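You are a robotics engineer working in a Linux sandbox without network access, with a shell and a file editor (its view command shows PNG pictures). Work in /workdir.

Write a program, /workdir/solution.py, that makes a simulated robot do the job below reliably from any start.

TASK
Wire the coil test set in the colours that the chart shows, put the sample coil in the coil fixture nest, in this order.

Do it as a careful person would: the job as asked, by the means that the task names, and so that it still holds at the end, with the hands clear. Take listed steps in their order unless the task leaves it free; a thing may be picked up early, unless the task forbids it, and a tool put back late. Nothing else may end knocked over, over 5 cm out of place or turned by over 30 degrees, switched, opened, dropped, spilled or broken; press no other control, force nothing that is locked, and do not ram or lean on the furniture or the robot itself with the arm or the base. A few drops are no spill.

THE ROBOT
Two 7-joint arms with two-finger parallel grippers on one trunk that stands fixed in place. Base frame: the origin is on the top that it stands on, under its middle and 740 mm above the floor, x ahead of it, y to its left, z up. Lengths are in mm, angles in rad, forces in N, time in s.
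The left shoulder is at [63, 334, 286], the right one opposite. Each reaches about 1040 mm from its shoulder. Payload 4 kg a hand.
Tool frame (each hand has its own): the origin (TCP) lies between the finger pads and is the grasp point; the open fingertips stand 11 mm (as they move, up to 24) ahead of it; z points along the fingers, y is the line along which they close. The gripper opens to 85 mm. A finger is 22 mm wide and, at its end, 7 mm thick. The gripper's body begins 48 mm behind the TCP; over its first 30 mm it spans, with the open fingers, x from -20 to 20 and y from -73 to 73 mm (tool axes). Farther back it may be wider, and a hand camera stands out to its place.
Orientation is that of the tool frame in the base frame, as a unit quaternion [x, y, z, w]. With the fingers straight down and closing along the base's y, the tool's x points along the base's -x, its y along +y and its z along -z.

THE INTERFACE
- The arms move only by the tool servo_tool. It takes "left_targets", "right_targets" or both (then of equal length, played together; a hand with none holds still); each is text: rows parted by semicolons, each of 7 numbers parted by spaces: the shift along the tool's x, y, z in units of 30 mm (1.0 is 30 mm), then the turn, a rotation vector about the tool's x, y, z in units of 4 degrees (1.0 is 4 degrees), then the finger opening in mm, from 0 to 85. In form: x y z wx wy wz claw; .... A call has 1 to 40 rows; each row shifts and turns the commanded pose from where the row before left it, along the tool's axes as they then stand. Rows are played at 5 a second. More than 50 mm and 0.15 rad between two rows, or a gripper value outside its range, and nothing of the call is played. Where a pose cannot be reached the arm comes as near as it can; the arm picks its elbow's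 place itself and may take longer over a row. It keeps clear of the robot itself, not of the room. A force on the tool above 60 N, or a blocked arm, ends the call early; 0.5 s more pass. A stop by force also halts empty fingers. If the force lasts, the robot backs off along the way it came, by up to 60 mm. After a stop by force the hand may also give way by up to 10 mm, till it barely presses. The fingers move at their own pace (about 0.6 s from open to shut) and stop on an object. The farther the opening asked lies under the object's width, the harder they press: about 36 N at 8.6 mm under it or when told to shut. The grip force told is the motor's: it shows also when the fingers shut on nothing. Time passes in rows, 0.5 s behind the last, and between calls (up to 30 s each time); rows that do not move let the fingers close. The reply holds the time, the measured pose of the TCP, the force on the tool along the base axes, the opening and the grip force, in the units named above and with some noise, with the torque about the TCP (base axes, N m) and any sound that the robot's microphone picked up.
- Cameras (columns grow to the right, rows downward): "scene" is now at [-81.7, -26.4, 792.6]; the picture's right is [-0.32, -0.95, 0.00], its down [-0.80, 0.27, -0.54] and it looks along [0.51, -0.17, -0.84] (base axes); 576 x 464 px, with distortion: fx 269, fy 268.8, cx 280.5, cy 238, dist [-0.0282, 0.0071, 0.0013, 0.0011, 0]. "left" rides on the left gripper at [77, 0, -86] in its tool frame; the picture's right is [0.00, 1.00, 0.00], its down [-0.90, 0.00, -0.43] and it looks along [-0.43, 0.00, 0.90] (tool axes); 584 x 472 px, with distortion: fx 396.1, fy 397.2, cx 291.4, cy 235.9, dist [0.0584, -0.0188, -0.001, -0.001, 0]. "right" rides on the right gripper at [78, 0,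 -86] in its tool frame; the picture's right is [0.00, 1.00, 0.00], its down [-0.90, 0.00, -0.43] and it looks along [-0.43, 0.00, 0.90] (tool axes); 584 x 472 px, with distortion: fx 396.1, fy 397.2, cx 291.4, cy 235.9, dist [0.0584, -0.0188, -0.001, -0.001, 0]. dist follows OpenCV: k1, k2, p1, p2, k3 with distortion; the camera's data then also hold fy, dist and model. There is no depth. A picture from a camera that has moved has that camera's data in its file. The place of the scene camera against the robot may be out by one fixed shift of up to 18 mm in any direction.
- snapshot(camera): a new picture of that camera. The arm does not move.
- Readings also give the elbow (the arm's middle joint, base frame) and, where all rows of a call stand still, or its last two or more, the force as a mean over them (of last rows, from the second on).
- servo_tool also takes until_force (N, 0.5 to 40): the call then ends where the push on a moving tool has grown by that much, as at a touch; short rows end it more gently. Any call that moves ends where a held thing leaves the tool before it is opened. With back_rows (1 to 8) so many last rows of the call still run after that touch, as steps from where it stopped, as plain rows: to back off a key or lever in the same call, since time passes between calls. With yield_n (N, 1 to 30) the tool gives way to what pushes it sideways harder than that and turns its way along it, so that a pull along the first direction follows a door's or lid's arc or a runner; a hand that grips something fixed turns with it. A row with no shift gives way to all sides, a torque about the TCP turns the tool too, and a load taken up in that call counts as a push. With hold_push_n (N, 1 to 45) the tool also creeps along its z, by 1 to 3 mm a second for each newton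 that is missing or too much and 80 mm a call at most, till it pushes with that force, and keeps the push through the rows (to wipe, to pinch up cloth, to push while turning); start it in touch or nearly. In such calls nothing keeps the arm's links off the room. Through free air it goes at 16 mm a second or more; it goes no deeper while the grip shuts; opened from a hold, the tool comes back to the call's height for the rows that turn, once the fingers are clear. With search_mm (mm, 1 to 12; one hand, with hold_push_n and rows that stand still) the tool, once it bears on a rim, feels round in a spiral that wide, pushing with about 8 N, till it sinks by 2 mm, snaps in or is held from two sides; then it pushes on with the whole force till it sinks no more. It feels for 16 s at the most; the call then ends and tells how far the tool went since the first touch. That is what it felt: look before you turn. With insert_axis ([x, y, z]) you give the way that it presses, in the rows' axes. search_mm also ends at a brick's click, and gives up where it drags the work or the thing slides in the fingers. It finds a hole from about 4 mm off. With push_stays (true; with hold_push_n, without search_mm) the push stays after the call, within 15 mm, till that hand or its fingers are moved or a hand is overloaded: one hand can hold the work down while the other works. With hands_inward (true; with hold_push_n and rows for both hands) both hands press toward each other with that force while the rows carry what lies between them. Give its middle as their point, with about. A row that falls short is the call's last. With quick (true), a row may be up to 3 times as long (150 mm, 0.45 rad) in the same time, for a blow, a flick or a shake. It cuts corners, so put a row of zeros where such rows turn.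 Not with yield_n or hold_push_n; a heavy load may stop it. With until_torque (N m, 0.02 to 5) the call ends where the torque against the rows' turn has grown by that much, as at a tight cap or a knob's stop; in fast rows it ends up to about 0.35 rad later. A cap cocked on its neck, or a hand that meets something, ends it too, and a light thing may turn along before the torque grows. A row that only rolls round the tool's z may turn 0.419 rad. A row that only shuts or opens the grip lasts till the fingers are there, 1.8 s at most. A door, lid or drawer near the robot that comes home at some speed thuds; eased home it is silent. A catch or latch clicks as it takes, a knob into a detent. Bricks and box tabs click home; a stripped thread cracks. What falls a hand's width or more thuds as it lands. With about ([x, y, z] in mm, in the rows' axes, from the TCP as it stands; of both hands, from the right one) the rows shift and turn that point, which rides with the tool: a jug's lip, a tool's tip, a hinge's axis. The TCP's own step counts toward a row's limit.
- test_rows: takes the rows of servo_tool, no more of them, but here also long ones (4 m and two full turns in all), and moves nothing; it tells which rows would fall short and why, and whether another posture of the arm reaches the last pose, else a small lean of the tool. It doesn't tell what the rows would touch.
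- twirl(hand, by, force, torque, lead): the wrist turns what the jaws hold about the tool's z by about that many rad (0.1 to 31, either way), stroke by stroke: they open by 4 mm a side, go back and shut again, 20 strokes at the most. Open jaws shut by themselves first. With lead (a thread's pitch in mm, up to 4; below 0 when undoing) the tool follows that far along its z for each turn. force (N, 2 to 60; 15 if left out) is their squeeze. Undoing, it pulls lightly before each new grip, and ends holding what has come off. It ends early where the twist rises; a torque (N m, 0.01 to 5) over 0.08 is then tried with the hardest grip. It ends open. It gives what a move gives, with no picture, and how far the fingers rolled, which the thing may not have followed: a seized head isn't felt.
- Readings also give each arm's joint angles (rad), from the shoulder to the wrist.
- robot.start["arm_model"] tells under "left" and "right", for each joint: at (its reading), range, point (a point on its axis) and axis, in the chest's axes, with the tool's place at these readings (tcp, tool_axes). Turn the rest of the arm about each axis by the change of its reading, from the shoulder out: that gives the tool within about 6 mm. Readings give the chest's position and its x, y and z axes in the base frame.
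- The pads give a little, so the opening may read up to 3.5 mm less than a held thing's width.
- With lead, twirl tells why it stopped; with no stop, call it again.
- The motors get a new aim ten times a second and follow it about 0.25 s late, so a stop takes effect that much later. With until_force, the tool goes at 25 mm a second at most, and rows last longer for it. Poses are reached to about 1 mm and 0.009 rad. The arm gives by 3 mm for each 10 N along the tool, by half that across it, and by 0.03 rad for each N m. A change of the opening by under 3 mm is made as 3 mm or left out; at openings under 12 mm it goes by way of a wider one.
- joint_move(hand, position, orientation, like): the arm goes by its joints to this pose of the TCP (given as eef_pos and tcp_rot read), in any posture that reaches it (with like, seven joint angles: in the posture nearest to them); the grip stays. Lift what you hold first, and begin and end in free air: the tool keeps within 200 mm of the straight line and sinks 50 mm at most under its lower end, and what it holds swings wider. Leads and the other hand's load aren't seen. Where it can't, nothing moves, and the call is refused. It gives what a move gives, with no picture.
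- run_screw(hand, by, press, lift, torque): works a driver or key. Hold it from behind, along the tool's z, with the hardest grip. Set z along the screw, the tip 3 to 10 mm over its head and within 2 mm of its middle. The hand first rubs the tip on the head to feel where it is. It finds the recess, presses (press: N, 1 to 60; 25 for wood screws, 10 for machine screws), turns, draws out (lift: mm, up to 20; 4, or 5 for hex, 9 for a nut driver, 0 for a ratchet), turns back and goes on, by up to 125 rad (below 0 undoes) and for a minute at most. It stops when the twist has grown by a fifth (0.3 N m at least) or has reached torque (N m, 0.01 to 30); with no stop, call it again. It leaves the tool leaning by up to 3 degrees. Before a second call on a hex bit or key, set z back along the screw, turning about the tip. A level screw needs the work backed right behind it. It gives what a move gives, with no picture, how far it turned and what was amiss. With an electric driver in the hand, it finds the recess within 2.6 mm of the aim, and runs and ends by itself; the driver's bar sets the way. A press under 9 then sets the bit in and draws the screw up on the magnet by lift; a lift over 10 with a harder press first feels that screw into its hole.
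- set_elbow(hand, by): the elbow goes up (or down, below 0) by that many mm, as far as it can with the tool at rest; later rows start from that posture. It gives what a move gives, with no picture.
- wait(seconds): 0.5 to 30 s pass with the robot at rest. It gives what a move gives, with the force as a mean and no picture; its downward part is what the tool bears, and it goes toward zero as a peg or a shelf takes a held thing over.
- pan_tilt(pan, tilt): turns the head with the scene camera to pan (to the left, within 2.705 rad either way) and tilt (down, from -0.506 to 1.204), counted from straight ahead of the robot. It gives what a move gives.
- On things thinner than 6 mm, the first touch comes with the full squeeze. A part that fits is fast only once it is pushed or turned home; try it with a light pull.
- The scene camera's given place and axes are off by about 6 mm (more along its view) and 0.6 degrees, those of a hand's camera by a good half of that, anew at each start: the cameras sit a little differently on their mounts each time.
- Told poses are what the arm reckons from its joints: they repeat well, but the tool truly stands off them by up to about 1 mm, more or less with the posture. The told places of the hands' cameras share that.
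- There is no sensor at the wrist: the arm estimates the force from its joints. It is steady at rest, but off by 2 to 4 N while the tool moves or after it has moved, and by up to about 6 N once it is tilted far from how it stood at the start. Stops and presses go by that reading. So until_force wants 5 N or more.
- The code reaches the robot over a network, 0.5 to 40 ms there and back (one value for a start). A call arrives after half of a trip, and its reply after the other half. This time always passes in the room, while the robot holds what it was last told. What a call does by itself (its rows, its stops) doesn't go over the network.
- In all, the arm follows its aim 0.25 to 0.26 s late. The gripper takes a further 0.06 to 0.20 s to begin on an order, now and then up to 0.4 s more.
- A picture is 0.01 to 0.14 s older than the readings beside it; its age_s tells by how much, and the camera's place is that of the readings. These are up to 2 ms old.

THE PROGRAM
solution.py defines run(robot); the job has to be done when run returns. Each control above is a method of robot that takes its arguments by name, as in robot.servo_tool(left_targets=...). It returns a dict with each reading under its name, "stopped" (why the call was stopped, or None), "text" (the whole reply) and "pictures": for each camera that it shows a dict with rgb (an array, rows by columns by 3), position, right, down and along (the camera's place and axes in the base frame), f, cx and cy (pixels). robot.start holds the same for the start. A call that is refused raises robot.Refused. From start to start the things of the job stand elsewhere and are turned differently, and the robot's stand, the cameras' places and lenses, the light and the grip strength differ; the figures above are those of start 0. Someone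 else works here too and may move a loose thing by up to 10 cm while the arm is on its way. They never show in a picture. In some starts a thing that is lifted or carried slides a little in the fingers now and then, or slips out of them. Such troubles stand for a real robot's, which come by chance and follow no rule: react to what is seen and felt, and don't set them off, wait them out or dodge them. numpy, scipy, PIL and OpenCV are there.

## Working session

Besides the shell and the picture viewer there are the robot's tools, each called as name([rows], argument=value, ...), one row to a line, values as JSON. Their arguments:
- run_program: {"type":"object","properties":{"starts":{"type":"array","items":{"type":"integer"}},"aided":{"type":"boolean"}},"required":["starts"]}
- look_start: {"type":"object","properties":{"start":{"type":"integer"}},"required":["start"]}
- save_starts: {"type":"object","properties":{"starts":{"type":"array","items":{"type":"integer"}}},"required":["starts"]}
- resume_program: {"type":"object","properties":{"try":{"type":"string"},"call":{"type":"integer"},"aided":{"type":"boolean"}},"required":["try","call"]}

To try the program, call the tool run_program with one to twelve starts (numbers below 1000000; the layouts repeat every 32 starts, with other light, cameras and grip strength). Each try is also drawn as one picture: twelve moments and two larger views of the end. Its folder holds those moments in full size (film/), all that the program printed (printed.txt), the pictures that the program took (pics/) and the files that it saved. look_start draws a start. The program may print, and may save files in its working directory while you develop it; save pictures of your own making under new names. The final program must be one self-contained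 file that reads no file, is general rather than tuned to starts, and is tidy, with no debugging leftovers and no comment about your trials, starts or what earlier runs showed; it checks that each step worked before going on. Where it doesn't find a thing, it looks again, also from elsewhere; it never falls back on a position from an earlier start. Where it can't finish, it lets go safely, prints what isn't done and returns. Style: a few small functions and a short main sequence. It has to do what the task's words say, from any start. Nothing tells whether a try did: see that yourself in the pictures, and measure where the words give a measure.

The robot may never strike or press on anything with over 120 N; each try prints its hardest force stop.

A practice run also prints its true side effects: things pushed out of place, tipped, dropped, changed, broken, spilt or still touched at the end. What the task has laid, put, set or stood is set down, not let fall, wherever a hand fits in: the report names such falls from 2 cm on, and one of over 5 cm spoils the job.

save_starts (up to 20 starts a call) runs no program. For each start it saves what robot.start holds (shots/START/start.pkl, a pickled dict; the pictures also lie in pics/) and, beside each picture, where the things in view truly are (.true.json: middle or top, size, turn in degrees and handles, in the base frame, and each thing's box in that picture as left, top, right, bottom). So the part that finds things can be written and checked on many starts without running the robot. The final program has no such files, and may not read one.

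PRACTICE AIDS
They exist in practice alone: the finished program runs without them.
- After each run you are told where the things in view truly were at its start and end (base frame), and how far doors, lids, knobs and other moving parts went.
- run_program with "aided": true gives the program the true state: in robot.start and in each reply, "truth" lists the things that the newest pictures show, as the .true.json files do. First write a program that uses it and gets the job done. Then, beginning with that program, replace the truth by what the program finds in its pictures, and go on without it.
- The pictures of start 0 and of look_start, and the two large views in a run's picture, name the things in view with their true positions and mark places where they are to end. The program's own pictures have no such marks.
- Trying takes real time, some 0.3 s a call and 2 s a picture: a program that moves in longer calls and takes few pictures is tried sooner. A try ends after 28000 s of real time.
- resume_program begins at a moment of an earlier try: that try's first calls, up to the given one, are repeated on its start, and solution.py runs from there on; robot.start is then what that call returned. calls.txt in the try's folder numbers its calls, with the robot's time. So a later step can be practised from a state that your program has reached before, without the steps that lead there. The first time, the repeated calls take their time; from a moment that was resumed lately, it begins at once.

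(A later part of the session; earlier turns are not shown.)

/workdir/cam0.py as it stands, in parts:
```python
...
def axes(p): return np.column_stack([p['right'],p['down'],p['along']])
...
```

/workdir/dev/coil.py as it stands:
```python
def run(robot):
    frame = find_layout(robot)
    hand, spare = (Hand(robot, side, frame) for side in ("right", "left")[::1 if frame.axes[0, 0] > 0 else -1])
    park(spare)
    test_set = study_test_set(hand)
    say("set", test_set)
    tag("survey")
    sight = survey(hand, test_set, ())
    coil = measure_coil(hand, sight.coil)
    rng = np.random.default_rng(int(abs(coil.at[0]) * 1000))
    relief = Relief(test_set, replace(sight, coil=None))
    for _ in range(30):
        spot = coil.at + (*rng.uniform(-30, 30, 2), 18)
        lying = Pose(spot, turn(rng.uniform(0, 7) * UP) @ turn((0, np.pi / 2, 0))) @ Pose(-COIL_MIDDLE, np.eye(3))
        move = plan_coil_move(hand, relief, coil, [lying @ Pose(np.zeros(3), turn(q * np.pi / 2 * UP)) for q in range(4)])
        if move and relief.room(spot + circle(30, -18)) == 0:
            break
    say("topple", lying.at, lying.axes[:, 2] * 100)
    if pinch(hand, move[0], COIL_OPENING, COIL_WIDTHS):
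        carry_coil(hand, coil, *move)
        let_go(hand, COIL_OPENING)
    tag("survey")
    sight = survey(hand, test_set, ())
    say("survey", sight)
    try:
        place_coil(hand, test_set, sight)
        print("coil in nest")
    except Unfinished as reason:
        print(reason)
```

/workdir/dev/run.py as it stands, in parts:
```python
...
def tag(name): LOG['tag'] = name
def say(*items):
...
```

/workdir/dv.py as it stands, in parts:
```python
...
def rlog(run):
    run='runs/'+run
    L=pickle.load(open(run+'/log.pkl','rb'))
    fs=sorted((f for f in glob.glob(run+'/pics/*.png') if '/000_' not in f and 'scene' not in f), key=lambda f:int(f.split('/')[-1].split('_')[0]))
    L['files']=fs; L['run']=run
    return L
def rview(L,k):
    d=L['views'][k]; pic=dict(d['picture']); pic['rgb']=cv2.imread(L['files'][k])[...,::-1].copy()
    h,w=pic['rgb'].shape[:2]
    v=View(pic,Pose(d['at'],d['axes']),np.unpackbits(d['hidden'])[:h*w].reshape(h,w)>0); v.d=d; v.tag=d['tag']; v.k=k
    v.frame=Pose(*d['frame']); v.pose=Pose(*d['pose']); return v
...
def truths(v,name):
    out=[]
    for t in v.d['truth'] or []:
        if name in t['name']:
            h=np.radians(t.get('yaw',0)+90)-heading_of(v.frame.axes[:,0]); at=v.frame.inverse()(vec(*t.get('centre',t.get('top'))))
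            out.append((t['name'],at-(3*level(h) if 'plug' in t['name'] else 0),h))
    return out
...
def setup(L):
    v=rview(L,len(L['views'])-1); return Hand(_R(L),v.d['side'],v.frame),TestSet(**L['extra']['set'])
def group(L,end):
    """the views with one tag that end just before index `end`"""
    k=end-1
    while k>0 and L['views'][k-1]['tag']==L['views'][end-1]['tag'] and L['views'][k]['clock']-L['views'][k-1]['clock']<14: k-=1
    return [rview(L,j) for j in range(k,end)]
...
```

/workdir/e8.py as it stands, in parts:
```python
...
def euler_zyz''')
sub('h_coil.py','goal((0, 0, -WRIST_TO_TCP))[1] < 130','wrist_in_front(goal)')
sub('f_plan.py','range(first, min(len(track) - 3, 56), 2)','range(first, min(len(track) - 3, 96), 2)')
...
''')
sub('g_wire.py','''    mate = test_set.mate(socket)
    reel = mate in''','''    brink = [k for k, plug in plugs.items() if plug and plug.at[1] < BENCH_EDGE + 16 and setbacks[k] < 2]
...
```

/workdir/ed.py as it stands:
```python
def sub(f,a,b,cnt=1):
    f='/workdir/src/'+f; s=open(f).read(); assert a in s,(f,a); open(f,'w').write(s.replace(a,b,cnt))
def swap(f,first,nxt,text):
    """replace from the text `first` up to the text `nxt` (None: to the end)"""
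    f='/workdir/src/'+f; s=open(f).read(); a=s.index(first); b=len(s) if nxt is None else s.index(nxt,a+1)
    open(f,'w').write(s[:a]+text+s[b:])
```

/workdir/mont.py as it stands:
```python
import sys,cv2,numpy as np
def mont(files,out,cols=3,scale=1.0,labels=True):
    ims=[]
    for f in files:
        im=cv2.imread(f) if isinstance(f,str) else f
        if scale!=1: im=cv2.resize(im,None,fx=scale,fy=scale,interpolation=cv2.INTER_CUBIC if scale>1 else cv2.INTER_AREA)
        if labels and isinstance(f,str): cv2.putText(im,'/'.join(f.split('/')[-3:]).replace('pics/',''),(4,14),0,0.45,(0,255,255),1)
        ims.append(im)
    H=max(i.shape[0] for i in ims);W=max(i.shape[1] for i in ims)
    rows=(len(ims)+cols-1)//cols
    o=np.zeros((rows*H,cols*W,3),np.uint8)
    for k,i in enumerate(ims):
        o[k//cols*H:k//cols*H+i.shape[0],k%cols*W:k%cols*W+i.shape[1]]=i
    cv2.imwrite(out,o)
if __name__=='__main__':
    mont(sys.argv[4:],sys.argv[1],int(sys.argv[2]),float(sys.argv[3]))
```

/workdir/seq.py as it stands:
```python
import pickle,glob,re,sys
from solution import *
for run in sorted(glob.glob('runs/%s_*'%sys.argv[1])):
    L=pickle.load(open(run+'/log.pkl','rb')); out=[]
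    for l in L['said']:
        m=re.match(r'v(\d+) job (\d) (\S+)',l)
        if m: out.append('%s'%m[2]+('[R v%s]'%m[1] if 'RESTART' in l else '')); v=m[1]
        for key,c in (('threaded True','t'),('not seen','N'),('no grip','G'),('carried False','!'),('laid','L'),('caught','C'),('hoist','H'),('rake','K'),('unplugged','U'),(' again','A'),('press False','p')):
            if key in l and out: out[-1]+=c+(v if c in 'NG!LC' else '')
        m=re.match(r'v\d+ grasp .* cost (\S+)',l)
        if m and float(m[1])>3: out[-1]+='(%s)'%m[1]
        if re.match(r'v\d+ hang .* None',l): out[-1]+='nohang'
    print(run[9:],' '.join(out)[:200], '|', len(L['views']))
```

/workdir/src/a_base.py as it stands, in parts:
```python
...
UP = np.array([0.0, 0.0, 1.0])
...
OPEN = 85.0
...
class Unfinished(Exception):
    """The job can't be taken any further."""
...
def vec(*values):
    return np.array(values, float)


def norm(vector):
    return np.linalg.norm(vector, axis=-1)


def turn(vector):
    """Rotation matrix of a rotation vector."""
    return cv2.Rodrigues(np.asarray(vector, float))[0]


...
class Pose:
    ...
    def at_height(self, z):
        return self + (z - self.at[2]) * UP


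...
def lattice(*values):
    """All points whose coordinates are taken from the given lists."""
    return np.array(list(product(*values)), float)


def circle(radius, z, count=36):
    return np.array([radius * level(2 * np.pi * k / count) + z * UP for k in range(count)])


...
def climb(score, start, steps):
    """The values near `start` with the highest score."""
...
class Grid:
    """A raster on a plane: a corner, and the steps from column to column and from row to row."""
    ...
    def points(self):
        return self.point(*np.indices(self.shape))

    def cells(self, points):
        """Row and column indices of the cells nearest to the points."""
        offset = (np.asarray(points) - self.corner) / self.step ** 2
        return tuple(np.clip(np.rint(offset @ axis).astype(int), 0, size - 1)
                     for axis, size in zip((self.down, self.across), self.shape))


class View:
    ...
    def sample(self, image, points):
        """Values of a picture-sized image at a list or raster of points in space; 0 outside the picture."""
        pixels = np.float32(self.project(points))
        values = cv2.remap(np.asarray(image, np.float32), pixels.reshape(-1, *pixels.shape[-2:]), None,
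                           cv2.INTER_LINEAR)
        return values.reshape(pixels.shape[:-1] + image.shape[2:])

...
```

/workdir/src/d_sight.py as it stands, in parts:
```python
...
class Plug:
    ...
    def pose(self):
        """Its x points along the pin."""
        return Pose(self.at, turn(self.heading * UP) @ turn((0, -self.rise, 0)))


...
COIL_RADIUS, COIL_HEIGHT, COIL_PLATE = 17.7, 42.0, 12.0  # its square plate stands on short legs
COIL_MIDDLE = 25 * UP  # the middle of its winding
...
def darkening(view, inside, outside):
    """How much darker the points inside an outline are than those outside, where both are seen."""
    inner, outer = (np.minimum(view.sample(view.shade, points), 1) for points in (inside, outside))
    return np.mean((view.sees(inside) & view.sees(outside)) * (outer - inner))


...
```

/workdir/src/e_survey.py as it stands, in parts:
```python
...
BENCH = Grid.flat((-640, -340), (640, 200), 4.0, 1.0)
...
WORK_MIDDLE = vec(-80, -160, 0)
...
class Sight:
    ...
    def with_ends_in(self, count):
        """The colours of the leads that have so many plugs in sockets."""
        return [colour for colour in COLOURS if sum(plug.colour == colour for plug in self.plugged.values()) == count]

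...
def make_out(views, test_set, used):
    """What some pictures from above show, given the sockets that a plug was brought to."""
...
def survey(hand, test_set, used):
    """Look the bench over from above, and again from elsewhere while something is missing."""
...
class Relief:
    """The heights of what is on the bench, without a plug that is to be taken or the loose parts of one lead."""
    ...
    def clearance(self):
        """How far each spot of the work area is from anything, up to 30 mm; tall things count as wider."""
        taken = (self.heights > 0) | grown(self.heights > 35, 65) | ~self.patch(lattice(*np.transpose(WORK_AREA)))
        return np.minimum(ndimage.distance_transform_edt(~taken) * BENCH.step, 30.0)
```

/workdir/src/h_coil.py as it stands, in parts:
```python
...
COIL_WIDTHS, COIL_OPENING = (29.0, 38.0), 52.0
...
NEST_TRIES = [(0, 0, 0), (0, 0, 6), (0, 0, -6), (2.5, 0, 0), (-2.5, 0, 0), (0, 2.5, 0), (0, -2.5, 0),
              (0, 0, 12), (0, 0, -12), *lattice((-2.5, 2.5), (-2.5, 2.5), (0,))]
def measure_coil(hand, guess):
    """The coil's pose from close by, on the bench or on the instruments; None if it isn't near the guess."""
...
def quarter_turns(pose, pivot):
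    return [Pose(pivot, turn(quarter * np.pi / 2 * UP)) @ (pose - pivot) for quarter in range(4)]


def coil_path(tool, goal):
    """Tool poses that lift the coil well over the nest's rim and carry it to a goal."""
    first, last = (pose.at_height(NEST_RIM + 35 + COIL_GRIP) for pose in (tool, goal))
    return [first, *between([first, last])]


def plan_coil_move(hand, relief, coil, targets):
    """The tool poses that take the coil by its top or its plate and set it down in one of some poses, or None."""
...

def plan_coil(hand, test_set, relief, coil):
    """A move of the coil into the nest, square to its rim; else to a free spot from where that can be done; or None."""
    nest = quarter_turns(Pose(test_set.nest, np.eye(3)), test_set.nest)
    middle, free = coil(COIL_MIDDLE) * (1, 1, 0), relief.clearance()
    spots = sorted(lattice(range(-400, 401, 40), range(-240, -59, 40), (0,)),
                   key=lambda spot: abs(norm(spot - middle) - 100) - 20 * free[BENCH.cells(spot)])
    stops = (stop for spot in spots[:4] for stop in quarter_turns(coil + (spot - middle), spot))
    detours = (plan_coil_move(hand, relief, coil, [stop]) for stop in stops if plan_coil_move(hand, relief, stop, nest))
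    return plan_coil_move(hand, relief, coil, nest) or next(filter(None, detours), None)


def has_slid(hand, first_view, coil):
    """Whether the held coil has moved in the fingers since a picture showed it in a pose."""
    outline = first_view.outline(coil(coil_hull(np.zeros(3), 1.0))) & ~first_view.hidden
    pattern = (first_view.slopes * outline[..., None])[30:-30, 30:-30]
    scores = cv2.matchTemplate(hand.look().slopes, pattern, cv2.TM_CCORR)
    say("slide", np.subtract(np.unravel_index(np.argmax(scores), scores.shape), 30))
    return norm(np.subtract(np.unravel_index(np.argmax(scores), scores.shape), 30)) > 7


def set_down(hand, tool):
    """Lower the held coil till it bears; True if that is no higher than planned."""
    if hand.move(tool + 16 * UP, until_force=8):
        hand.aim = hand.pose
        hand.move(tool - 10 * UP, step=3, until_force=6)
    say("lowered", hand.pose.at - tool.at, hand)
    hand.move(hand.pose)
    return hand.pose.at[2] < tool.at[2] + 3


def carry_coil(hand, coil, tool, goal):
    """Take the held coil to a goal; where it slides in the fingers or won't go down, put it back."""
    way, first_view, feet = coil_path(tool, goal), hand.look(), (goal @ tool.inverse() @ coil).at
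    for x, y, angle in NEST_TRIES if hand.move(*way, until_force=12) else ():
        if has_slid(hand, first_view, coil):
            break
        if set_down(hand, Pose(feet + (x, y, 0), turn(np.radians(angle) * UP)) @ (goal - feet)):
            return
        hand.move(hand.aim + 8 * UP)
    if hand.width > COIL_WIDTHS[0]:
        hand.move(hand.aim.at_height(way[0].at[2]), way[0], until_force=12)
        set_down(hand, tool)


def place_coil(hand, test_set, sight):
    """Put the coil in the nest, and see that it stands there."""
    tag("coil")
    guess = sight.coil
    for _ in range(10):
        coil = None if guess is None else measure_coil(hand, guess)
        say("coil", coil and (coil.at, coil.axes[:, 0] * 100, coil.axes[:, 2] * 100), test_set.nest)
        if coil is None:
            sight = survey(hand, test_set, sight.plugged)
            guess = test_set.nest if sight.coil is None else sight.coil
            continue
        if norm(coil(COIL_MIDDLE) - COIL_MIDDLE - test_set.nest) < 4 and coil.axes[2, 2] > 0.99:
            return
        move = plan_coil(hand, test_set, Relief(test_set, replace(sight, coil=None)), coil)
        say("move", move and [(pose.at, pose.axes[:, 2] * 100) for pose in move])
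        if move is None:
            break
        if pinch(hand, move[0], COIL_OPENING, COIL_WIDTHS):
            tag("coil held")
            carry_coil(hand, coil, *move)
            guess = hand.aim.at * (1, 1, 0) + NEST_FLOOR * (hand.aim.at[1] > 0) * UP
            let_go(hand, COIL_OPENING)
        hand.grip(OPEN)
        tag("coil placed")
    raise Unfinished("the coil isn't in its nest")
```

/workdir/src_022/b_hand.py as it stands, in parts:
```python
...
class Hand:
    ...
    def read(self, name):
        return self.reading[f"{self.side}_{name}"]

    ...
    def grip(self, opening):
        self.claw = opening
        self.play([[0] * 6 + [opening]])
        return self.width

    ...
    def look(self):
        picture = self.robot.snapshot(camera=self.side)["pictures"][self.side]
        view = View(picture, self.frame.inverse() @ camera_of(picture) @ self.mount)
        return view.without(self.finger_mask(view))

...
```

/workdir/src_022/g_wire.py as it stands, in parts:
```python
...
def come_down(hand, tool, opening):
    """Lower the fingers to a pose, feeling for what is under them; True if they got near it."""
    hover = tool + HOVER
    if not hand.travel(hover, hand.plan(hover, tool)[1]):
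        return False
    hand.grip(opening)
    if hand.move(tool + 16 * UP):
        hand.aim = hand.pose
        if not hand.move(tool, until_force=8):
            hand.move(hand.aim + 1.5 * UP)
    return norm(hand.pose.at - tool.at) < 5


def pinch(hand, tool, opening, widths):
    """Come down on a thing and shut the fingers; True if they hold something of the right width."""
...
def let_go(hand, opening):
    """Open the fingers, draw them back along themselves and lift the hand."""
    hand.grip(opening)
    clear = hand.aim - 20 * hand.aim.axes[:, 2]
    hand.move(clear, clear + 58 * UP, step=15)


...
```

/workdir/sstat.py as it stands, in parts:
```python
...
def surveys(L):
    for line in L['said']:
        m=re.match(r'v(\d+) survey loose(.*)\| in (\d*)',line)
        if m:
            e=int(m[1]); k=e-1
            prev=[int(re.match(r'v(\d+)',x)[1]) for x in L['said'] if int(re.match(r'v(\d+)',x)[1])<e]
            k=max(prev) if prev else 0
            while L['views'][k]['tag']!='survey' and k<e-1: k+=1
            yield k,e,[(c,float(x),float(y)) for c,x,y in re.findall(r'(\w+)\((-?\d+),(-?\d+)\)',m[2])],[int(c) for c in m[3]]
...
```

```bash
cd /workdir && for r in 0 1 3 5 2 4; do echo == $r; python3 - <<EOF
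import pickle
L=pickle.load(open('runs/023_start$r/log.pkl','rb'))
for s in L['said'][1:]: print(s.replace('array','').replace('  ',' ')[:200])
EOF
done
```

```text
== 0
v16 topple [394.7 -56.6 18. ] [-93.  36.9  0. ]
v16 no grip [ 0.4 -0.2 0.7] [t87 #49 w0.0 F[-1, 2, 1] ]
v19 survey loose yel(-246,-110) red(-230,-215) blu(-320,-56) yel(277,-136) gre(52,-124) gre(-456,-19) bla(-355,-204) red(298,-222) blu(203,-100) bla(169,-196) | in | coil [381. 10.  0.]
v21 coil (([378.9, 11.2,  0. ]), ([91.4, 40.7, 0. ]), ([ 0.,  0., 100.])) [-18. 55. 62.]
v21 move [(([378.9, 11.2, 40. ]), ([ 63.5, 10.1, -76.6])), (([-18., 55., 102.]), ([ 62.1, -16.6, -76.6]))]
v23 slide [0 0]
v23 lowered [ 0.7 1. -0.2] [t154 #76 w35.3 F[-2, 0, 1] stopped in row 9 (right hand): the force on the tool changed by as muc ]
v25 coil (([-17.8, 55.7, 62. ]), ([97.8, 20.8, 0. ]), ([ 0.,  0., 100.])) [-18. 55. 62.]
== 1
v18 topple [ 307.9 -199.9  18. ] [-79.3 60.9  0. ]
v20 slide [0 0]
v20 lowered [ 0.4 -0.1 -1.5] [t129 #60 w34.0 F[1, 0, 0] stopped in row 9 (left hand): the force on the tool changed by as much ]
v25 survey loose red(-445,-96) yel(-388,-178) yel(134,-144) red(69,-222) gre(-257,-46) blu(190,-32) bla(-311,-202) blu(-325,-96) gre(270,-110) bla(220,-247) | in | coil [ 293.1 -185.2  0. ]
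v27 coil (([ 310.9, -200.7,  19.8]), ([ 6. , -4.3, -99.7]), ([-81. , 58.2, -7.3])) [ 8.5 54.5 62. ]
v27 move [(([ 270.4, -171.7,  21.7]), ([ 73.1, -52.5, -43.5])), (([ 8.5, 49. , 111.5]), ([ 0. , 50. , -86.6]))]
v29 slide [0 0]
v29 lowered [-1.2 0.1 -0.7] [t213 #92 w34.0 F[0, 1, -2] stopped in row 9 (left hand): the force on the tool changed by as much ]
v31 coil (([ 8.4, 54.7, 62. ]), ([24.2, 97. , 0. ]), ([ 0.,  0., 100.])) [ 8.5 54.5 62. ]
== 3
v16 topple [421.9 -70.7 18. ] [-99.2 12.3  0. ]
v18 slide [ 0 -1]
v18 lowered [ 1.6 0.6 -1.8] [t113 #55 w35.7 F[2, 0, 0] stopped in row 10 (right hand): the force on the tool changed by as mu ]
v21 survey loose blu(-356,-62) yel(-347,-149) red(-299,-240) blu(169,-70) gre(-192,-120) red(228,-222) yel(179,-150) bla(-310,-199) gre(326,-18) bla(215,-180) | in | coil [401.7 -65.3  0. ]
v23 coil (([421.8, -69.2, 16.6]), ([ -5.6,  0.7, -99.8]), ([-99.2, 11.7,  5.6])) [13.6 54.5 62. ]
v23 move [(([372.1, -63.4, 23.2]), ([ 91.3, -10.8, -39.4])), (([ 17.4, 54.5, 112.3]), ([-34.2,  0. , -94. ]))]
v25 slide [0 0]
v25 lowered [ 0.4 -2.1 6.8] [t179 #82 w35.7 F[2, 0, 2] stopped in row 7 (right hand): the force on the tool changed by as muc ]
v26 slide [-1 -1]
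v26 lowered [1.6 0. 5.9] [t184 #87 w35.7 F[2, -1, 1] stopped in row 7 (right hand): the force on the tool changed by as muc ]
v27 slide [-1 -2]
v27 lowered [-1. -0.3 12.2] [t189 #92 w35.7 F[1, 0, 2] stopped in row 4 (right hand): the force on the tool changed by as muc ]
v28 slide [-6 0]
v28 lowered [1.2 0.3 4. ] [t194 #97 w35.7 F[1, -1, 0] stopped in row 7 (right hand): the force on the tool changed by as muc ]
v29 slide [ 4 -1]
v29 lowered [-0.7 -0.3 10.5] [t199 #102 w35.7 F[2, -1, 1] stopped in row 5 (right hand): the force on the tool changed by as muc ]
v30 slide [ 7 -1]
v30 lowered [ 0. -0.2 0.4] [t226 #108 w35.7 F[2, -2, -1] stopped in row 9 (right hand): the force on the tool changed by as muc ]
v32 coil (([423. , -68.4, 20.3]), ([ 9.1, -0.9, -99.6]), ([-99.1,  9.6, -9.2])) [13.6 54.5 62. ]
v32 move [(([373.4, -63.6, 21.2]), ([ 90.4, -8.7, -41.8])), (([ 19.1, 54.5, 111.5]), ([-50. ,  0. , -86.6]))]
v34 slide [-1 0]
v34 lowered [1.3 0.1 2.6] [t282 #130 w35.7 F[3, 0, 2] stopped in row 7 (right hand): the force on the tool changed by as muc ]
v36 coil (([15.7, 54.9, 62. ]), ([17.4, 98.5, 0. ]), ([ 0.,  0., 100.])) [13.6 54.5 62. ]
== 5
v16 topple [334.9 -64.2 18. ] [-99.4 -11.2  0. ]
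v18 slide [0 0]
v18 lowered [ 1.  0.8 -1.6] [t117 #55 w34.0 F[0, 0, 1] stopped in row 10 (right hand): the force on the tool changed by as mu ]
v21 survey loose red(-258,-246) yel(-208,-131) blu(-329,-85) gre(-332,-120) yel(320,-128) blu(196,-82) bla(-197,-194) gre(193,-118) red(268,-254) bla(330,-210) | in | coil [313.9 -64.9  0. ]
v23 coil (([335.8, -63.1, 16.8]), ([ -4.6, -0.5, -99.9]), ([-99.3, -11.3,  4.6])) [23.6 55. 62. ]
v23 move [(([292.8, -68. , 29.2]), ([ 29.6,  3.4, -95.4])), (([ 23.6, 44.7, 105.8]), ([ 0. , 94. , -34.2]))]
v25 slide [0 0]
v25 lowered [0.1 0. 1.7] [t179 #81 w34.0 F[0, -1, 1] stopped in row 9 (right hand): the force on the tool changed by as muc ]
v27 coil (([24.1, 55.6, 62. ]), ([97.4, 22.5, 0. ]), ([ 0.,  0., 100.])) [23.6 55. 62. ]
== 2
v18 topple [491.4 38.9 18. ] [-70. -71.4  0. ]
== 4
v18 topple [402.8 103.6 18. ] [-12.9 99.2  0. ]
```

```bash
cd /workdir && cat > t8.py <<'EOF'
from dv import *
import re
for run in sorted(glob.glob('runs/02[23]_*')+glob.glob('runs/01[78]_*')):
    try: L=rlog(run[5:])
    except Exception: continue
    if L['views'][-1]['tag']!='coil placed' or len(L['files'])!=len(L['views']): continue
    vs=[rview(L,k) for k in (len(L['views'])-2,len(L['views'])-1)]
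    nest=L['extra']['set']['nest']
    def top_fit(values):
        rings = [values + circle(COIL_RADIUS + out, COIL_HEIGHT, 72) for out in (-1.2, 1.2)]
        return np.mean([darkening(view, *rings) for view in vs]) - 0.0005 * (values[2] - nest[2]) ** 2
    at=climb(top_fit,nest,(2,2,2))
    t=[t for t in vs[-1].d['truth'] or [] if t['name']=='sample coil']
    low=[re.search(r'\[(.*?)\]',s).group(1) for s in L['said'] if 'lowered' in s]
    print(run[5:],at-nest,round(top_fit(at),2),t and (t[0]['centre'][2],t[0]['tilt']),low[-1:], len(low))
EOF
python3 t8.py
```

```text
017_start45 [ 0.4 -0.2  1.9] 0.45 (83.0, 0) [' 0.2 -0.4  0.1'] 1
017_start46 [ 0.3 -0.4  0.9] 0.45 (83.0, 0) [' 0.1 -0.7  0.4'] 1
017_start48 [0.8 1.4 0.9] 0.46 (83.0, 0) ['0.7 1.3 0.3'] 1
017_start52 [-0.2  1.3  0.9] 0.45 (83.0, 0) ['0.4 1.  0.5'] 1
017_start53 [0.5 0.4 2.6] 0.46 (83.0, 0) ['0.1 0.4 0.2'] 1
017_start54 [-0.8 -0.9  1.1] 0.46 (83.0, 0) [' 0.  -0.1  0.8'] 7
017_start55 [0.8 0.5 1.4] 0.47 (83.0, 0) ['-0.2  0.3  0.7'] 1
017_start56 [0.3 1.9 0.9] 0.45 (83.0, 0) ['0.3 1.6 0.1'] 1
017_start58 [ 0.4 -0.8  1.7] 0.44 (83.0, 0) [' 0.2 -0.8 -0.1'] 1
017_start66 [-0.  -1.5  2.1] 0.47 (83.0, 0) [' 0.5 -0.8  0.3'] 1
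018_start61 [-0.3  0.7  1.4] 0.45 (83.0, 0) [' 0.3  0.5 -0.4'] 1
018_start63 [-0.2 -0.6  1.1] 0.44 (83.0, 0) ['0.9 0.3 0.7'] 1
018_start64 [ 0.8 -0.5  0.5] 0.42 (83.0, 0) ['0.1 0.4 1.1'] 1
018_start65 [1.2 0.4 0.6] 0.39 (83.0, 0) ['-0.1  0.4  0. '] 1
018_start68 [0. 0. 0.] 0.0 (87.0, 115) ['0.3 0.  2.8'] 3
018_start74 [0.2 0.9 2. ] 0.46 (83.0, 0) [' 0.4  0.2 -0.1'] 1
018_start79 [-0.1  0.2  0.7] 0.45 (83.0, 0) ['0.1 0.1 0.8'] 1
018_start82 [-1.2  2.2 -0.5] 0.42 (83.0, 0) ['0.8 0.6 1.3'] 2
018_start89 [ 0.2 -0.6  0.5] 0.44 (83.0, 0) [' 0.3 -0.1  0. '] 1
022_start100 [0.5 0.1 0.8] 0.44 (83.0, 0) ['-0.2  0.2 -0.3'] 1
022_start106 [0.3 0.5 1.5] 0.42 (83.0, 0) ['1.1 0.5 0.2'] 1
022_start111 [ 0.1 -0.4  1.8] 0.45 (83.0, 0) [' 0.5 -0.4  0.7'] 2
022_start112 [ 0.2 -0.   1.2] 0.45 (83.0, 0) ['0.6 0.5 0.6'] 1
022_start116 [-0.1 -1.1  1.2] 0.46 (83.0, 0) ['-0.1 -0.7  0. '] 1
022_start118 [0.4 0.2 0.7] 0.45 (83.0, 0) [' 0.7  0.4 -0.1'] 1
022_start119 [0.6 0.7 1.3] 0.44 (83.0, 0) [' 1.   0.8 -0.3'] 1
022_start122 [0.5 0.1 1.2] 0.46 (83.0, 0) ['-0.5  0.5  0.3'] 1
022_start123 [-0.4 -0.4  1.9] 0.47 (83.0, 0) [' 0.3 -0.6  1.1'] 1
022_start124 [0.4 1.6 2.2] 0.45 (83.0, 0) [' 0.1  0.3 -0.6'] 1
022_start126 [0.8 7.3 0.2] 0.0 (18.0, 92) [] 0
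022_start98 [-0.2 -0.6  2.1] 0.45 (83.0, 0) [' 0.3 -0.   0.3'] 1
023_start0 [0.2 0.9 2.1] 0.46 (83.0, 0) [' 0.7  1.  -0.2'] 1
023_start1 [-0.1  0.2  0.3] 0.42 (83.0, 0) ['-1.2  0.1 -0.7'] 2
023_start3 [2.1 0.4 3.1] 0.48 (85.0, 9) ['1.3 0.1 2.6'] 8
023_start5 [0.5 0.6 1.6] 0.44 (83.0, 0) ['0.1 0.  1.7'] 2
```

```bash
cd /workdir && python3 - <<'EOF'
from ed import *
swap('h_coil.py','def plan_coil(hand','def has_slid','''def plan_stopover(hand, relief, coil):
    """A move that stands the coil on a free spot, or else lays it there so that it can be stood up; or None."""
    middle, free = coil(COIL_MIDDLE) * (1, 1, 0), relief.clearance()
    spots = sorted(lattice(range(-400, 401, 40), range(-240, -59, 40), (0,)),
                   key=lambda spot: norm(spot - middle) + 0.8 * norm(spot - WORK_MIDDLE) - 30 * free[BENCH.cells(spot)])
    upright = [pose for spot in spots[:3] for pose in quarter_turns(Pose(spot, np.eye(3)), spot)]
    lying = (pose for spot in spots[:3] for pose in quarter_turns(coil + (spot - middle), spot))
    detours = (plan_coil_move(hand, relief, coil, [pose]) for pose in lying if plan_coil_move(hand, relief, pose, upright))
    return plan_coil_move(hand, relief, coil, upright) or next(filter(None, detours), None)


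''')
swap('h_coil.py','def set_down',None,'''def set_down(hand, tool):
    """Lower the held coil till it bears; True if that is no higher than planned."""
    if hand.move(tool + 16 * UP, until_force=8):
        hand.aim = hand.pose
        hand.move(tool - 10 * UP, step=3, until_force=6)
    say("lowered", hand.pose.at - tool.at, hand)
    hand.move(hand.pose)
    return hand.pose.at[2] < tool.at[2] + 1.9


def seat_coil(hand, nest, coil, tool, goal):
    """Take the held coil into the nest; where it slides in the fingers or won't go down, put it back."""
    way, first_view = coil_path(tool, goal), hand.look()
    for x, y, angle in NEST_TRIES if hand.move(*way, until_force=12) else ():
        if has_slid(hand, first_view, coil):
            break
        if set_down(hand, Pose(nest + (x, y, 0), turn(np.radians(angle) * UP)) @ (goal - nest)):
            return True
        hand.move(hand.aim + 8 * UP)
    if hand.width > COIL_WIDTHS[0]:
        hand.move(hand.aim.at_height(way[0].at[2]), way[0], until_force=12)
        set_down(hand, tool)
    return False


def move_coil(hand, test_set, relief, coil):
    """Take the coil to the nest if it stands on the bench, else to a free spot; True if it went down in the nest."""
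    nest, stands = test_set.nest, coil.at[2] == 0 and coil.axes[2, 2] > 0.99
    direct = stands and plan_coil_move(hand, relief, coil, quarter_turns(Pose(nest, np.eye(3)), nest))
    move = direct or plan_stopover(hand, relief, coil)
    say("move", bool(direct), move and [(pose.at, pose.axes[:, 2] * 100) for pose in move])
    if move is None:
        raise Unfinished("the coil can't be taken where it is, and isn't in its nest")
    if not pinch(hand, move[0], COIL_OPENING, COIL_WIDTHS):
        return False
    tag("coil held")
    seated = direct and seat_coil(hand, nest, coil, *move)
    if not direct and hand.move(*coil_path(*move), until_force=12):
        set_down(hand, move[1])
    let_go(hand, COIL_OPENING)
    return seated


def place_coil(hand, test_set, sight):
    """Put the coil in the nest, and see that it stands there."""
    guess, seated = sight.coil, False
    for _ in range(12):
        tag("coil placed")
        hand.grip(OPEN)
        coil = None if guess is None else measure_coil(hand, guess)
        say("coil", seated, coil and (coil.at, coil.axes[:, 0] * 100, coil.axes[:, 2] * 100), test_set.nest)
        if coil is None:
            sight = survey(hand, test_set, sight.plugged)
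            guess = test_set.nest if sight.coil is None else sight.coil
        elif seated and norm(coil(COIL_MIDDLE) - COIL_MIDDLE - test_set.nest) < 4:
            return
        else:
            seated = move_coil(hand, test_set, Relief(test_set, replace(sight, coil=None)), coil)
            guess = test_set.nest if seated else hand.aim((0, 0, 20)) * (1, 1, 0)
    raise Unfinished("the coil isn't in its nest")
''')
sub('g_wire.py','''    if hand.move(tool + 16 * UP):
        hand.aim = hand.pose
        if not''','''    if hand.move(tool + 26 * UP):
        hand.aim = hand.pose
        if not''')
s=open('dev/coil.py').read().replace('carry_coil(hand, coil, *move)','hand.move(*coil_path(*move)); set_down(hand, move[1])').replace('    if pinch(hand, move[0]','    if move and pinch(hand, move[0]').replace('coil.at + (*rng.uniform(-30, 30, 2), 18)','vec(rng.uniform(250,420),rng.uniform(-200,0), 18)')
open('dev/coil.py','w').write(s)
EOF
./build.sh dev/log.py dev/run.py; python3 undef.py; python3 seq.py 022; ./sd.sh 022_start100,022_start112,022_start116,022_start119 'costs|job|grasp|unplug|hang' 170 | head -150
```

```text
unused []
start100 3A 5A 9A 9[R v37]UA 7[R v42]UA 9A 8A 6tA 0A 0[R v80]UA 4[R v90]UA 0A 1A 2tA | 135
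start106 9A 7A 8A 8[R v29]UA 6[R v32]UA 8[R v35]UA 6A 3A 5tA 0A 4tA 1(4.6) 1tC68L68 1[R v73]HC73 2[R v76]HC76 1tA 2tA | 102
start111 0A 4A 8A 6tA 9[R v34]K 7[R v37]HC37 9[R v40]H 3A 5tA 9tA 7tA 1A 2tA | 91
start112 9A 7A 8A 6A 5A 3A 1A 1[R v49]UA 2[R v52]UA 1tA 0[R v60]H 4[R v63]H 0(4.6)tA 4tA | 89
start116 1A 2A 3A 5A 0A 0[R v39] 4[R v42] 0[R v45] 4[R v48] 4tA 9tA 9[R v61]UA 7[R v64]UA 9G67t 9tA 8tA 6tA | 100
start118 8A 6A 3A 5tA 0A 4tL39 4tA 9A 9[R v54]UA 7tA 1A 2tA | 85
start119 8A 8[R v19]UA 6A 9A 7A 3A 3[R v49]UA 5[R v52]UA 3A 0A 4tA 1A 2tA | 93
start122 9A 7A 8[R v24]H 8A 6A 5A 3A 0A 4tA 1A 2tA | 80
start123 3A 5A 9A 9[R v29]UA 7tA 8A 6A 0A 4tA 1A 1[R v62]UA 2tA | 83
start124 5 3(3.4)A 9A 7tA 8A 6A 1A 2tA 0[R v54]HC54 0L57 4[R v62]H 0[R v65]H 0tL68 0tL73 4[R v78]H 0G81t 0G86t 0[R v91]K 0(5.2)tA 4tA | 117
start126 3A 5A 1A 2A 8A 8[R v45]UA 6tA 9A 7tA 0A 4tA | 134
start98 9L17 8[R v24]K 8A 6A 9A 7A 3A 5tA 0A 4tL78 4tA 1A 1[R v95]UL95 2[R v100]H 1tA 2tA | 130
== 022_start100
v16 costs {'red': [1, 0], 'yel': [0, inf], 'gre': [0, 0], 'blu': [0, 2], 'bla': [inf, 1]} ['yel', 'blu', 'gre', 'bla', 'red']
v16 job 3 yellow[-403 -58] h185 s2.04 0.55 
v18 grasp yellow[-403 -58] h182 s2.09 cost 0 z28 open26 zaxis[-34 -1 -94] held[ 2 -0 24 ] [#47 w85 F[2, 0, 0] ]
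v18 hang [ 237 -170 0 ] [ -60 -191 606]
v23 costs {'yel': [0]} ['yel']
v23 job 5 yellow[ 173 -177] h35 s1.85 0.25 
v25 grasp yellow[ 174 -177] h34 s1.82 cost 0 z28 open26 zaxis[ 28 20 -94] held[-2 0 24 ] [#81 w85 F[0, -2, 1] ]
v30 costs {'red': [1, 0], 'gre': [0, 0], 'blu': [0, 2], 'bla': [inf, 1]} ['blu', 'gre', 'bla', 'red']
v30 job 9 blue[-233 -68] h185 s2.02 0.64 
v32 grasp blue[-233 -68] h183 s2.09 cost 0 z27 open26 zaxis[-17 -1 -98] held[-0 0 21 ] [#114 w85 F[2, 0, 0] ]
v32 hang [-202 -170 0 ] [ 101 -192 608]
v37 costs {'blu': [inf]} ['blu']
v37 job 9 blue[207 -16 30] h90 s0.00 3.50 RESTART blue
v37 unplug blue[207 -16 30] h90 s0.00 cost 1 z48 open26 zaxis[ 0 0 -100] held[-4 0 18] [#140 w85 F[0, -1, 2] ]
v37 unplugged [#147 w12 F[0, -1, 0] heard: pop]
v37 hang [-202 -170 0 ] [ -72 -176 601]
v42 costs {'blu': [inf]} ['blu']
v42 job 7 blue[207 -16 30] h90 s0.00 5.00 RESTART blue
v42 unplug blue[207 -16 30] h90 s0.00 cost 0 z48 open26 zaxis[ 0 0 -100] held[-4 0 18] [#169 w84 F[2, 1, 1] ]
v42 unplugged [#176 w12 F[0, -1, 0] heard: pop]
v42 hang [-348 -120 0 ] [ -73 -176 601]
v47 costs {'blu': [0]} ['blu']
v47 job 9 blue[-262 -82] h155 s1.96 0.64 
v49 grasp blue[-263 -81] h150 s2.08 cost 0 z27 open26 zaxis[-15 9 -98] held[ 3 -0 21] [#202 w85 F[2, 0, 0] ]
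v54 costs {'red': [1, inf], 'gre': [0, 4], 'bla': [1, inf]} ['gre', 'bla', 'red']
v54 job 8 green[-343 -157] h185 s1.70 0.35 
v56 grasp green[-342 -156] h183 s2.06 cost 0 z27 open26 zaxis[-17 -1 -98] held[ 3 -0 21] [#232 w85 F[0, 0, 0] ]
v56 hang [-252 -160 0 ] [ -2 -191 606]
v61 costs {'gre': [1]} ['gre']
v61 job 6 green[-193 -120] h150 s1.78 1.78 
v63 grasp green[-194 -120] h147 s1.79 cost 1 z27 open26 zaxis[-15 9 -98] held[ 0 0 21 ] [#263 w85 F[0, -1, -1] ]
v68 costs {'red': [1, 1], 'bla': [1, inf]} ['bla', 'red']
v68 job 0 black[296 -84] h14 s1.65 1.78 
v70 grasp black[295 -84] h15 s1.76 cost 1 z28 open26 zaxis[ 48 13 -87] held[-0 0 25] [#297 w85 F[0, -1, 1] ]
v70 hang [ 27 -160 0 ] [ -64 -168 605]
v80 costs {'bla': [inf]} ['bla']
v80 job 0 black[-382 -16 30] h90 s0.00 3.50 RESTART black
v80 unplug black[-382 -16 30] h90 s0.00 cost 1 z45 open26 zaxis[-18 50 -85] held[-4 0 20] [#346 w85 F[2, -1, -1] ]
v80 unplugged [#353 w13 F[2, 0, -1] heard: pop]
v80 hang [ 27 -160 0 ] [-124 -173 600]
v90 costs {'bla': [inf]} ['bla']
v90 job 4 black[-382 -16 30] h90 s0.00 5.00 RESTART black
v90 unplug black[-382 -16 30] h90 s0.00 cost 1 z47 open26 zaxis[-30 17 -94] held[-4 0 19] [#393 w85 F[0, -1, 0] ]
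v90 unplugged [#400 w12 F[0, -1, 1] heard: pop]
v90 hang [-486 -160 0 ] [-114 -177 599]
v100 costs {'bla': [0]} ['bla']
v100 job 0 black[-356 -140] h195 s1.82 0.67 
v102 grasp black[-355 -140] h192 s1.91 cost 0 z27 open26 zaxis[-17 -4 -98] held[ 3 0 21] [#443 w85 F[1, -1, 0] ]
v112 costs {'red': [1, inf]} ['red']
v112 job 1 red[-445 -186] h169 s1.99 1.25 
v114 grasp red[-445 -185] h170 s2.09 cost 1 z28 open26 zaxis[-49 9 -87] held[ 0 0 25] [#496 w85 F[1, 1, 0] ]
v114 hang [ 77 -130 0 ] [-107 -186 605]
v117 costs {'red': [1]} ['red']
v117 job 2 red[ 41 -164] h29 s1.87 1.02 
v119 grasp red[ 42 -164] h30 s1.86 cost 0 z27 open26 zaxis[ 15 9 -98] held[ 0 -0 21 ] [#526 w85 F[0, -2, 0] ]
v133 lowered [-0 0 -0] [#621 w35 F[0, 0, 2] FORCE ]
== 022_start112
v14 costs {'red': [1, 0], 'yel': [0, 0], 'gre': [1, 0], 'blu': [0, 0], 'bla': [2, 1]} ['blu', 'gre', 'yel', 'red', 'bla']
v14 job 9 blue[-178 -60] h190 s2.04 0.12 
v16 grasp blue[-177 -60] h187 s2.09 cost 0 z27 open26 zaxis[-17 -2 -98] held[-3 -0 21] [#44 w85 F[-1, 0, 0] ]
v16 hang [-180 -200 0 ] [ 188 -189 594 ]
v19 costs {'blu': [0]} ['blu']
v19 job 7 blue[-136 -218] h160 s1.99 0.00 
v21 grasp blue[-135 -218] h158 s2.07 cost 0 z27 open26 zaxis[-16 6 -98] held[-3 0 21] [#79 w85 F[1, -1, 1] ]
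v24 costs {'red': [1, 0], 'yel': [0, 0], 'gre': [1, 0], 'bla': [2, 1]} ['gre', 'yel', 'red', 'bla']
v24 job 8 green[299 -93] h5 s1.67 0.03 
v26 grasp green[300 -93] h3 s1.93 cost 0 z27 open26 zaxis[ 17 1 -98] held[ 3 0 21] [#109 w85 F[1, -1, 0] ]
v26 hang [-230 -190 0 ] [ -40 -188 606]
v29 costs {'gre': [0]} ['gre']
v29 job 6 green[-203 -202] h160 s1.87 0.15 
v31 grasp green[-202 -203] h156 s1.86 cost 0 z28 open26 zaxis[-31 14 -94] held[-2 0 24 ] [#140 w85 F[1, -2, -1] ]
v34 costs {'red': [1, 0], 'yel': [0, 0], 'bla': [3, 3]} ['yel', 'red', 'bla']
v34 job 5 yellow[-285 -160] h190 s2.04 0.51 
v36 grasp yellow[-283 -160] h187 s2.10 cost 0 z28 open26 zaxis[-34 -4 -94] held[-2 -0 24 ] [#170 w85 F[1, 0, 0] ]
v36 hang [-418 -160 0 ] [ 97 -170 606]
v39 costs {'yel': [0]} ['yel']
v39 job 3 yellow[-272 -163] h145 s2.06 0.82 
v41 grasp yellow[-271 -163] h144 s2.08 cost 0 z28 open26 zaxis[-28 20 -94] held[-2 0 24 ] [#199 w85 F[-1, -2, 0] ]
v44 costs {'red': [1, 0], 'bla': [3, 1]} ['red', 'bla']
v44 job 1 red[ 296 -247] h0 s1.76 0.95 
v46 grasp red[ 295 -246] h0 s1.98 cost 0 z27 open26 zaxis[ 17 0 -98] held[ 3 0 21] [#225 w85 F[1, -1, 0] ]
v46 hang [ 99 -160 0] [ -46 -190 606]
v49 costs {'red': [inf]} ['red']
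v49 job 1 red[-311 -16 30] h90 s0.00 3.50 RESTART red
v49 unplug red[-311 -16 30] h90 s0.00 cost 1 z49 open26 zaxis[-21 0 -98] held[-4 -0 19] [#251 w85 F[0, -1, 1] ]
v49 unplugged [#258 w13 F[-1, -4, 0] heard: pop]
v49 hang [ 99 -160 0] [ -54 -176 602]
v52 costs {'red': [inf]} ['red']
v52 job 2 red[-311 -16 30] h90 s0.00 5.00 RESTART red
v52 unplug red[-311 -16 30] h90 s0.00 cost 1 z49 open26 zaxis[-21 0 -98] held[-4 -0 19] [#275 w85 F[-1, -1, 1] ]
v52 unplugged [#282 w12 F[-1, -3, 2] heard: pop]
v52 hang [ 209 -160 0 ] [ -51 -176 602]
v55 costs {'red': [0]} ['red']
v55 job 1 red[ 159 -154] h0 s1.91 0.95 
v57 grasp red[ 161 -153] h1 s2.03 cost 0 z27 open26 zaxis[ 17 0 -98] held[ 3 0 21] [#305 w85 F[1, -2, 2] ]
v60 costs {'bla': [inf, 1]} ['bla']
v60 job 0 None 3.50 RESTART black
v63 costs {'bla': [2, 4]} ['bla']
v63 job 4 None 5.00 RESTART black
v66 costs {'bla': [3, inf]} ['bla']
v66 job 0 black[-285 -56] h115 s1.52 3.82 
v68 grasp black[-286 -57] h111 s1.50 cost 4 z29 open25 zaxis[-21 -1 -98] held[-3 0 23] [#370 w84 F[0, -2, 2] ]
v68 hang [ 49 -160 0] [-275 -178 604]
v71 costs {'bla': [0]} ['bla']
v71 job 4 black[ -61 -182] h290 s1.49 0.13 
v73 grasp black[ -62 -182] h290 s1.55 cost 0 z27 open26 zaxis[ 6 -16 -98] held[ 3 -0 21] [#400 w85 F[-1, -3, 2] ]
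v87 lowered [0 0 0] [#456 w34 F[0, -1, 2] FORCE ]
== 022_start116
v14 costs {'red': [inf, 1], 'yel': [0, 0], 'gre': [inf, 0], 'blu': [0, 3], 'bla': [inf, 2]} ['red', 'bla', 'gre', 'yel', 'blu']
v14 job 1 red[ 301 -146] h-5 s1.92 0.99 
v16 grasp red[ 302 -147] h-2 s2.03 cost 1 z27 open26 zaxis[ 17 -1 -98] held[ 3 0 21] [#43 w85 F[1, 1, 0] ]
v16 hang [ 86 -190 0 ] [ -26 -191 606]
v19 costs {'red': [0]} ['red']
v19 job 2 red[ 44 -164] h9 s1.88 0.76 
v21 grasp red[ 43 -165] h13 s2.04 cost 0 z29 open26 zaxis[ 0 0 -100] held[ 4 0 23] [#69 w85 F[2, 2, 1] ]
v24 costs {'yel': [0, 0], 'gre': [2, 0], 'blu': [0, 3], 'bla': [inf, 2]} ['yel', 'bla', 'gre', 'blu']
v24 job 3 yellow[ 226 -156] h0 s1.85 0.28 
v26 grasp yellow[ 228 -155] h0 s2.04 cost 0 z27 open26 zaxis[ 17 0 -98] held[ 3 0 21] [#93 w85 F[1, 0, -1] ]
v26 hang [ 246 -160 0 ] [-113 -190 606]
v29 costs {'yel': [0]} ['yel']
v29 job 5 yellow[ 173 -141] h35 s1.98 0.00 
v31 grasp yellow[ 175 -140] h34 s2.04 cost 0 z27 open26 zaxis[ 14 10 -98] held[-3 0 21] [#120 w85 F[2, 1, -1] ]
v34 costs {'gre': [0, 0], 'blu': [0, 3], 'bla': [inf, 2]} ['bla', 'blu', 'gre']
v34 job 0 black[114 -54] h-5 s1.36 2.74 
v36 grasp black[111 -56] h355 s1.46 cost 2 z31 open26 zaxis[ 17 -1 -98] held[ 2 0 25] [#146 w85 F[1, -1, 2] ]
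v36 hang [ 36 -200 0 ] [-226 -192 610]
v39 costs {'bla': [inf]} ['bla']
v39 job 0 black[-373 -16 30] h90 s0.00 3.50 RESTART black
v39 unplug black[-373 -16 30] h90 s0.00 cost inf [#170 w85 F[2, 1, 0] ]
v42 costs {'bla': [inf]} ['bla']
v42 job 4 black[-373 -16 30] h90 s0.00 5.00 RESTART black
v42 unplug black[-373 -16 30] h90 s0.00 cost inf [#177 w85 F[3, -1, 1] ]
v45 costs {'bla': [inf]} ['bla']
v45 job 0 black[-373 -16 30] h90 s0.00 6.50 RESTART black
v45 unplug black[-373 -16 30] h90 s0.00 cost inf [#184 w85 F[0, 1, 2] ]
v48 costs {'bla': [inf]} ['bla']
v48 job 4 black[-373 -16 30] h90 s0.00 8.00 RESTART black
v48 unplug black[-373 -16 30] h90 s0.00 cost inf [#191 w85 F[1, 1, -1] ]
v51 costs {'bla': [4]} ['bla']
v51 job 4 black[ -17 -175] h20 s1.54 4.57 
v53 grasp black[ -16 -174 12] h17 s1.66 cost 0 z35 open26 zaxis[ 17 5 -98] held[-3 0 24 ] [#203 w85 F[0, 1, 2] ]
v56 costs {'gre': [0, 0], 'blu': [0, 3]} ['blu', 'gre']
v56 job 9 blue[-277 -62] h175 s2.05 0.25 
v58 grasp blue[-277 -63] h172 s2.05 cost 0 z28 open26 zaxis[-34 4 -94] held[-2 -0 24 ] [#231 w85 F[-1, 1, 0] ]
v58 hang [-193 -160 0 ] [-205 -174 606]
v61 costs {'blu': [inf]} ['blu']
v61 job 9 blue[216 -16 30] h90 s0.00 3.50 RESTART blue
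v61 unplug blue[216 -16 30] h90 s0.00 cost 0 z48 open26 zaxis[ 0 17 -98] held[-4 0 19 ] [#256 w85 F[2, 0, 0] ]
v61 unplugged [#263 w13 F[0, 2, 0] heard: pop]
```

```bash
cd /workdir && cat > t9.py <<'EOF'
from dv import *
import re
ims=[]
cases=[a.split(':') for a in sys.argv[1:]]
for run,ks in cases:
    L=rlog(run)
    hand,ts=setup(L)
    for k in map(int,ks.split(',')):
        s=[s for s in L['said'] if s.startswith('v%d survey'%k)][0]
        used=[int(c) for c in re.search(r'\| in (\d*)',s).group(1)]
        n=3
        while L['views'][k-n-1]['tag']=='survey' and not any(x.startswith('v%d survey'%(k-n)) for x in L['said']): n+=1
        vs=[rview(L,j) for j in range(k-n,k)]
        sight=make_out(vs,ts,used)
        col=sight.with_ends_in(1)[0]
        pl=[p for p in sight.loose if p.colour==col]
        tr=[t for v in vs for t in truths(v,col+' plug') if t[1][1]<-25 or t[1][2]<25]
        at=pl[0].at if pl else tr[0][1]
        v=min(vs[:3],key=lambda v:norm((v.camera.at-at)[:2]))
        g=Grid((at[0]-60,at[1]+60,6),(0.33,0,0),(0,-0.33,0),360,360)
        im=np.uint8(np.clip(1.4*v.sample(v.rgb,g.points()),0,255))[...,::-1].copy()
        txt='%s v%d %s'%(run[9:],k,col)
        if pl:
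            cv2.polylines(im,[np.int32(g.cells(pl[0].pose(lattice((-16,32),(0,),(0,))))[::-1]).T.copy()],0,(255,255,255),1)
        cv2.putText(im,txt,(4,16),0,0.5,(255,255,255),1); cv2.putText(im,'%s'%(np.round(tr[0][1]) if tr else None),(4,34),0,0.5,(255,255,255),1)
        ims.append(im)
while len(ims)%5: ims.append(ims[0]*0)
cv2.imwrite('v/a.png',np.vstack([np.hstack(ims[k:k+5]) for k in range(0,len(ims),5)]))
EOF
python3 t9.py 022_start100:37,42,80,90 022_start112:49,52 022_start116:39,61,64 022_start119:19,49,52 022_start106:29,32,35 022_start118:54 022_start123:29,62 022_start126:45 022_start98:95
```

```text
(no output)
```

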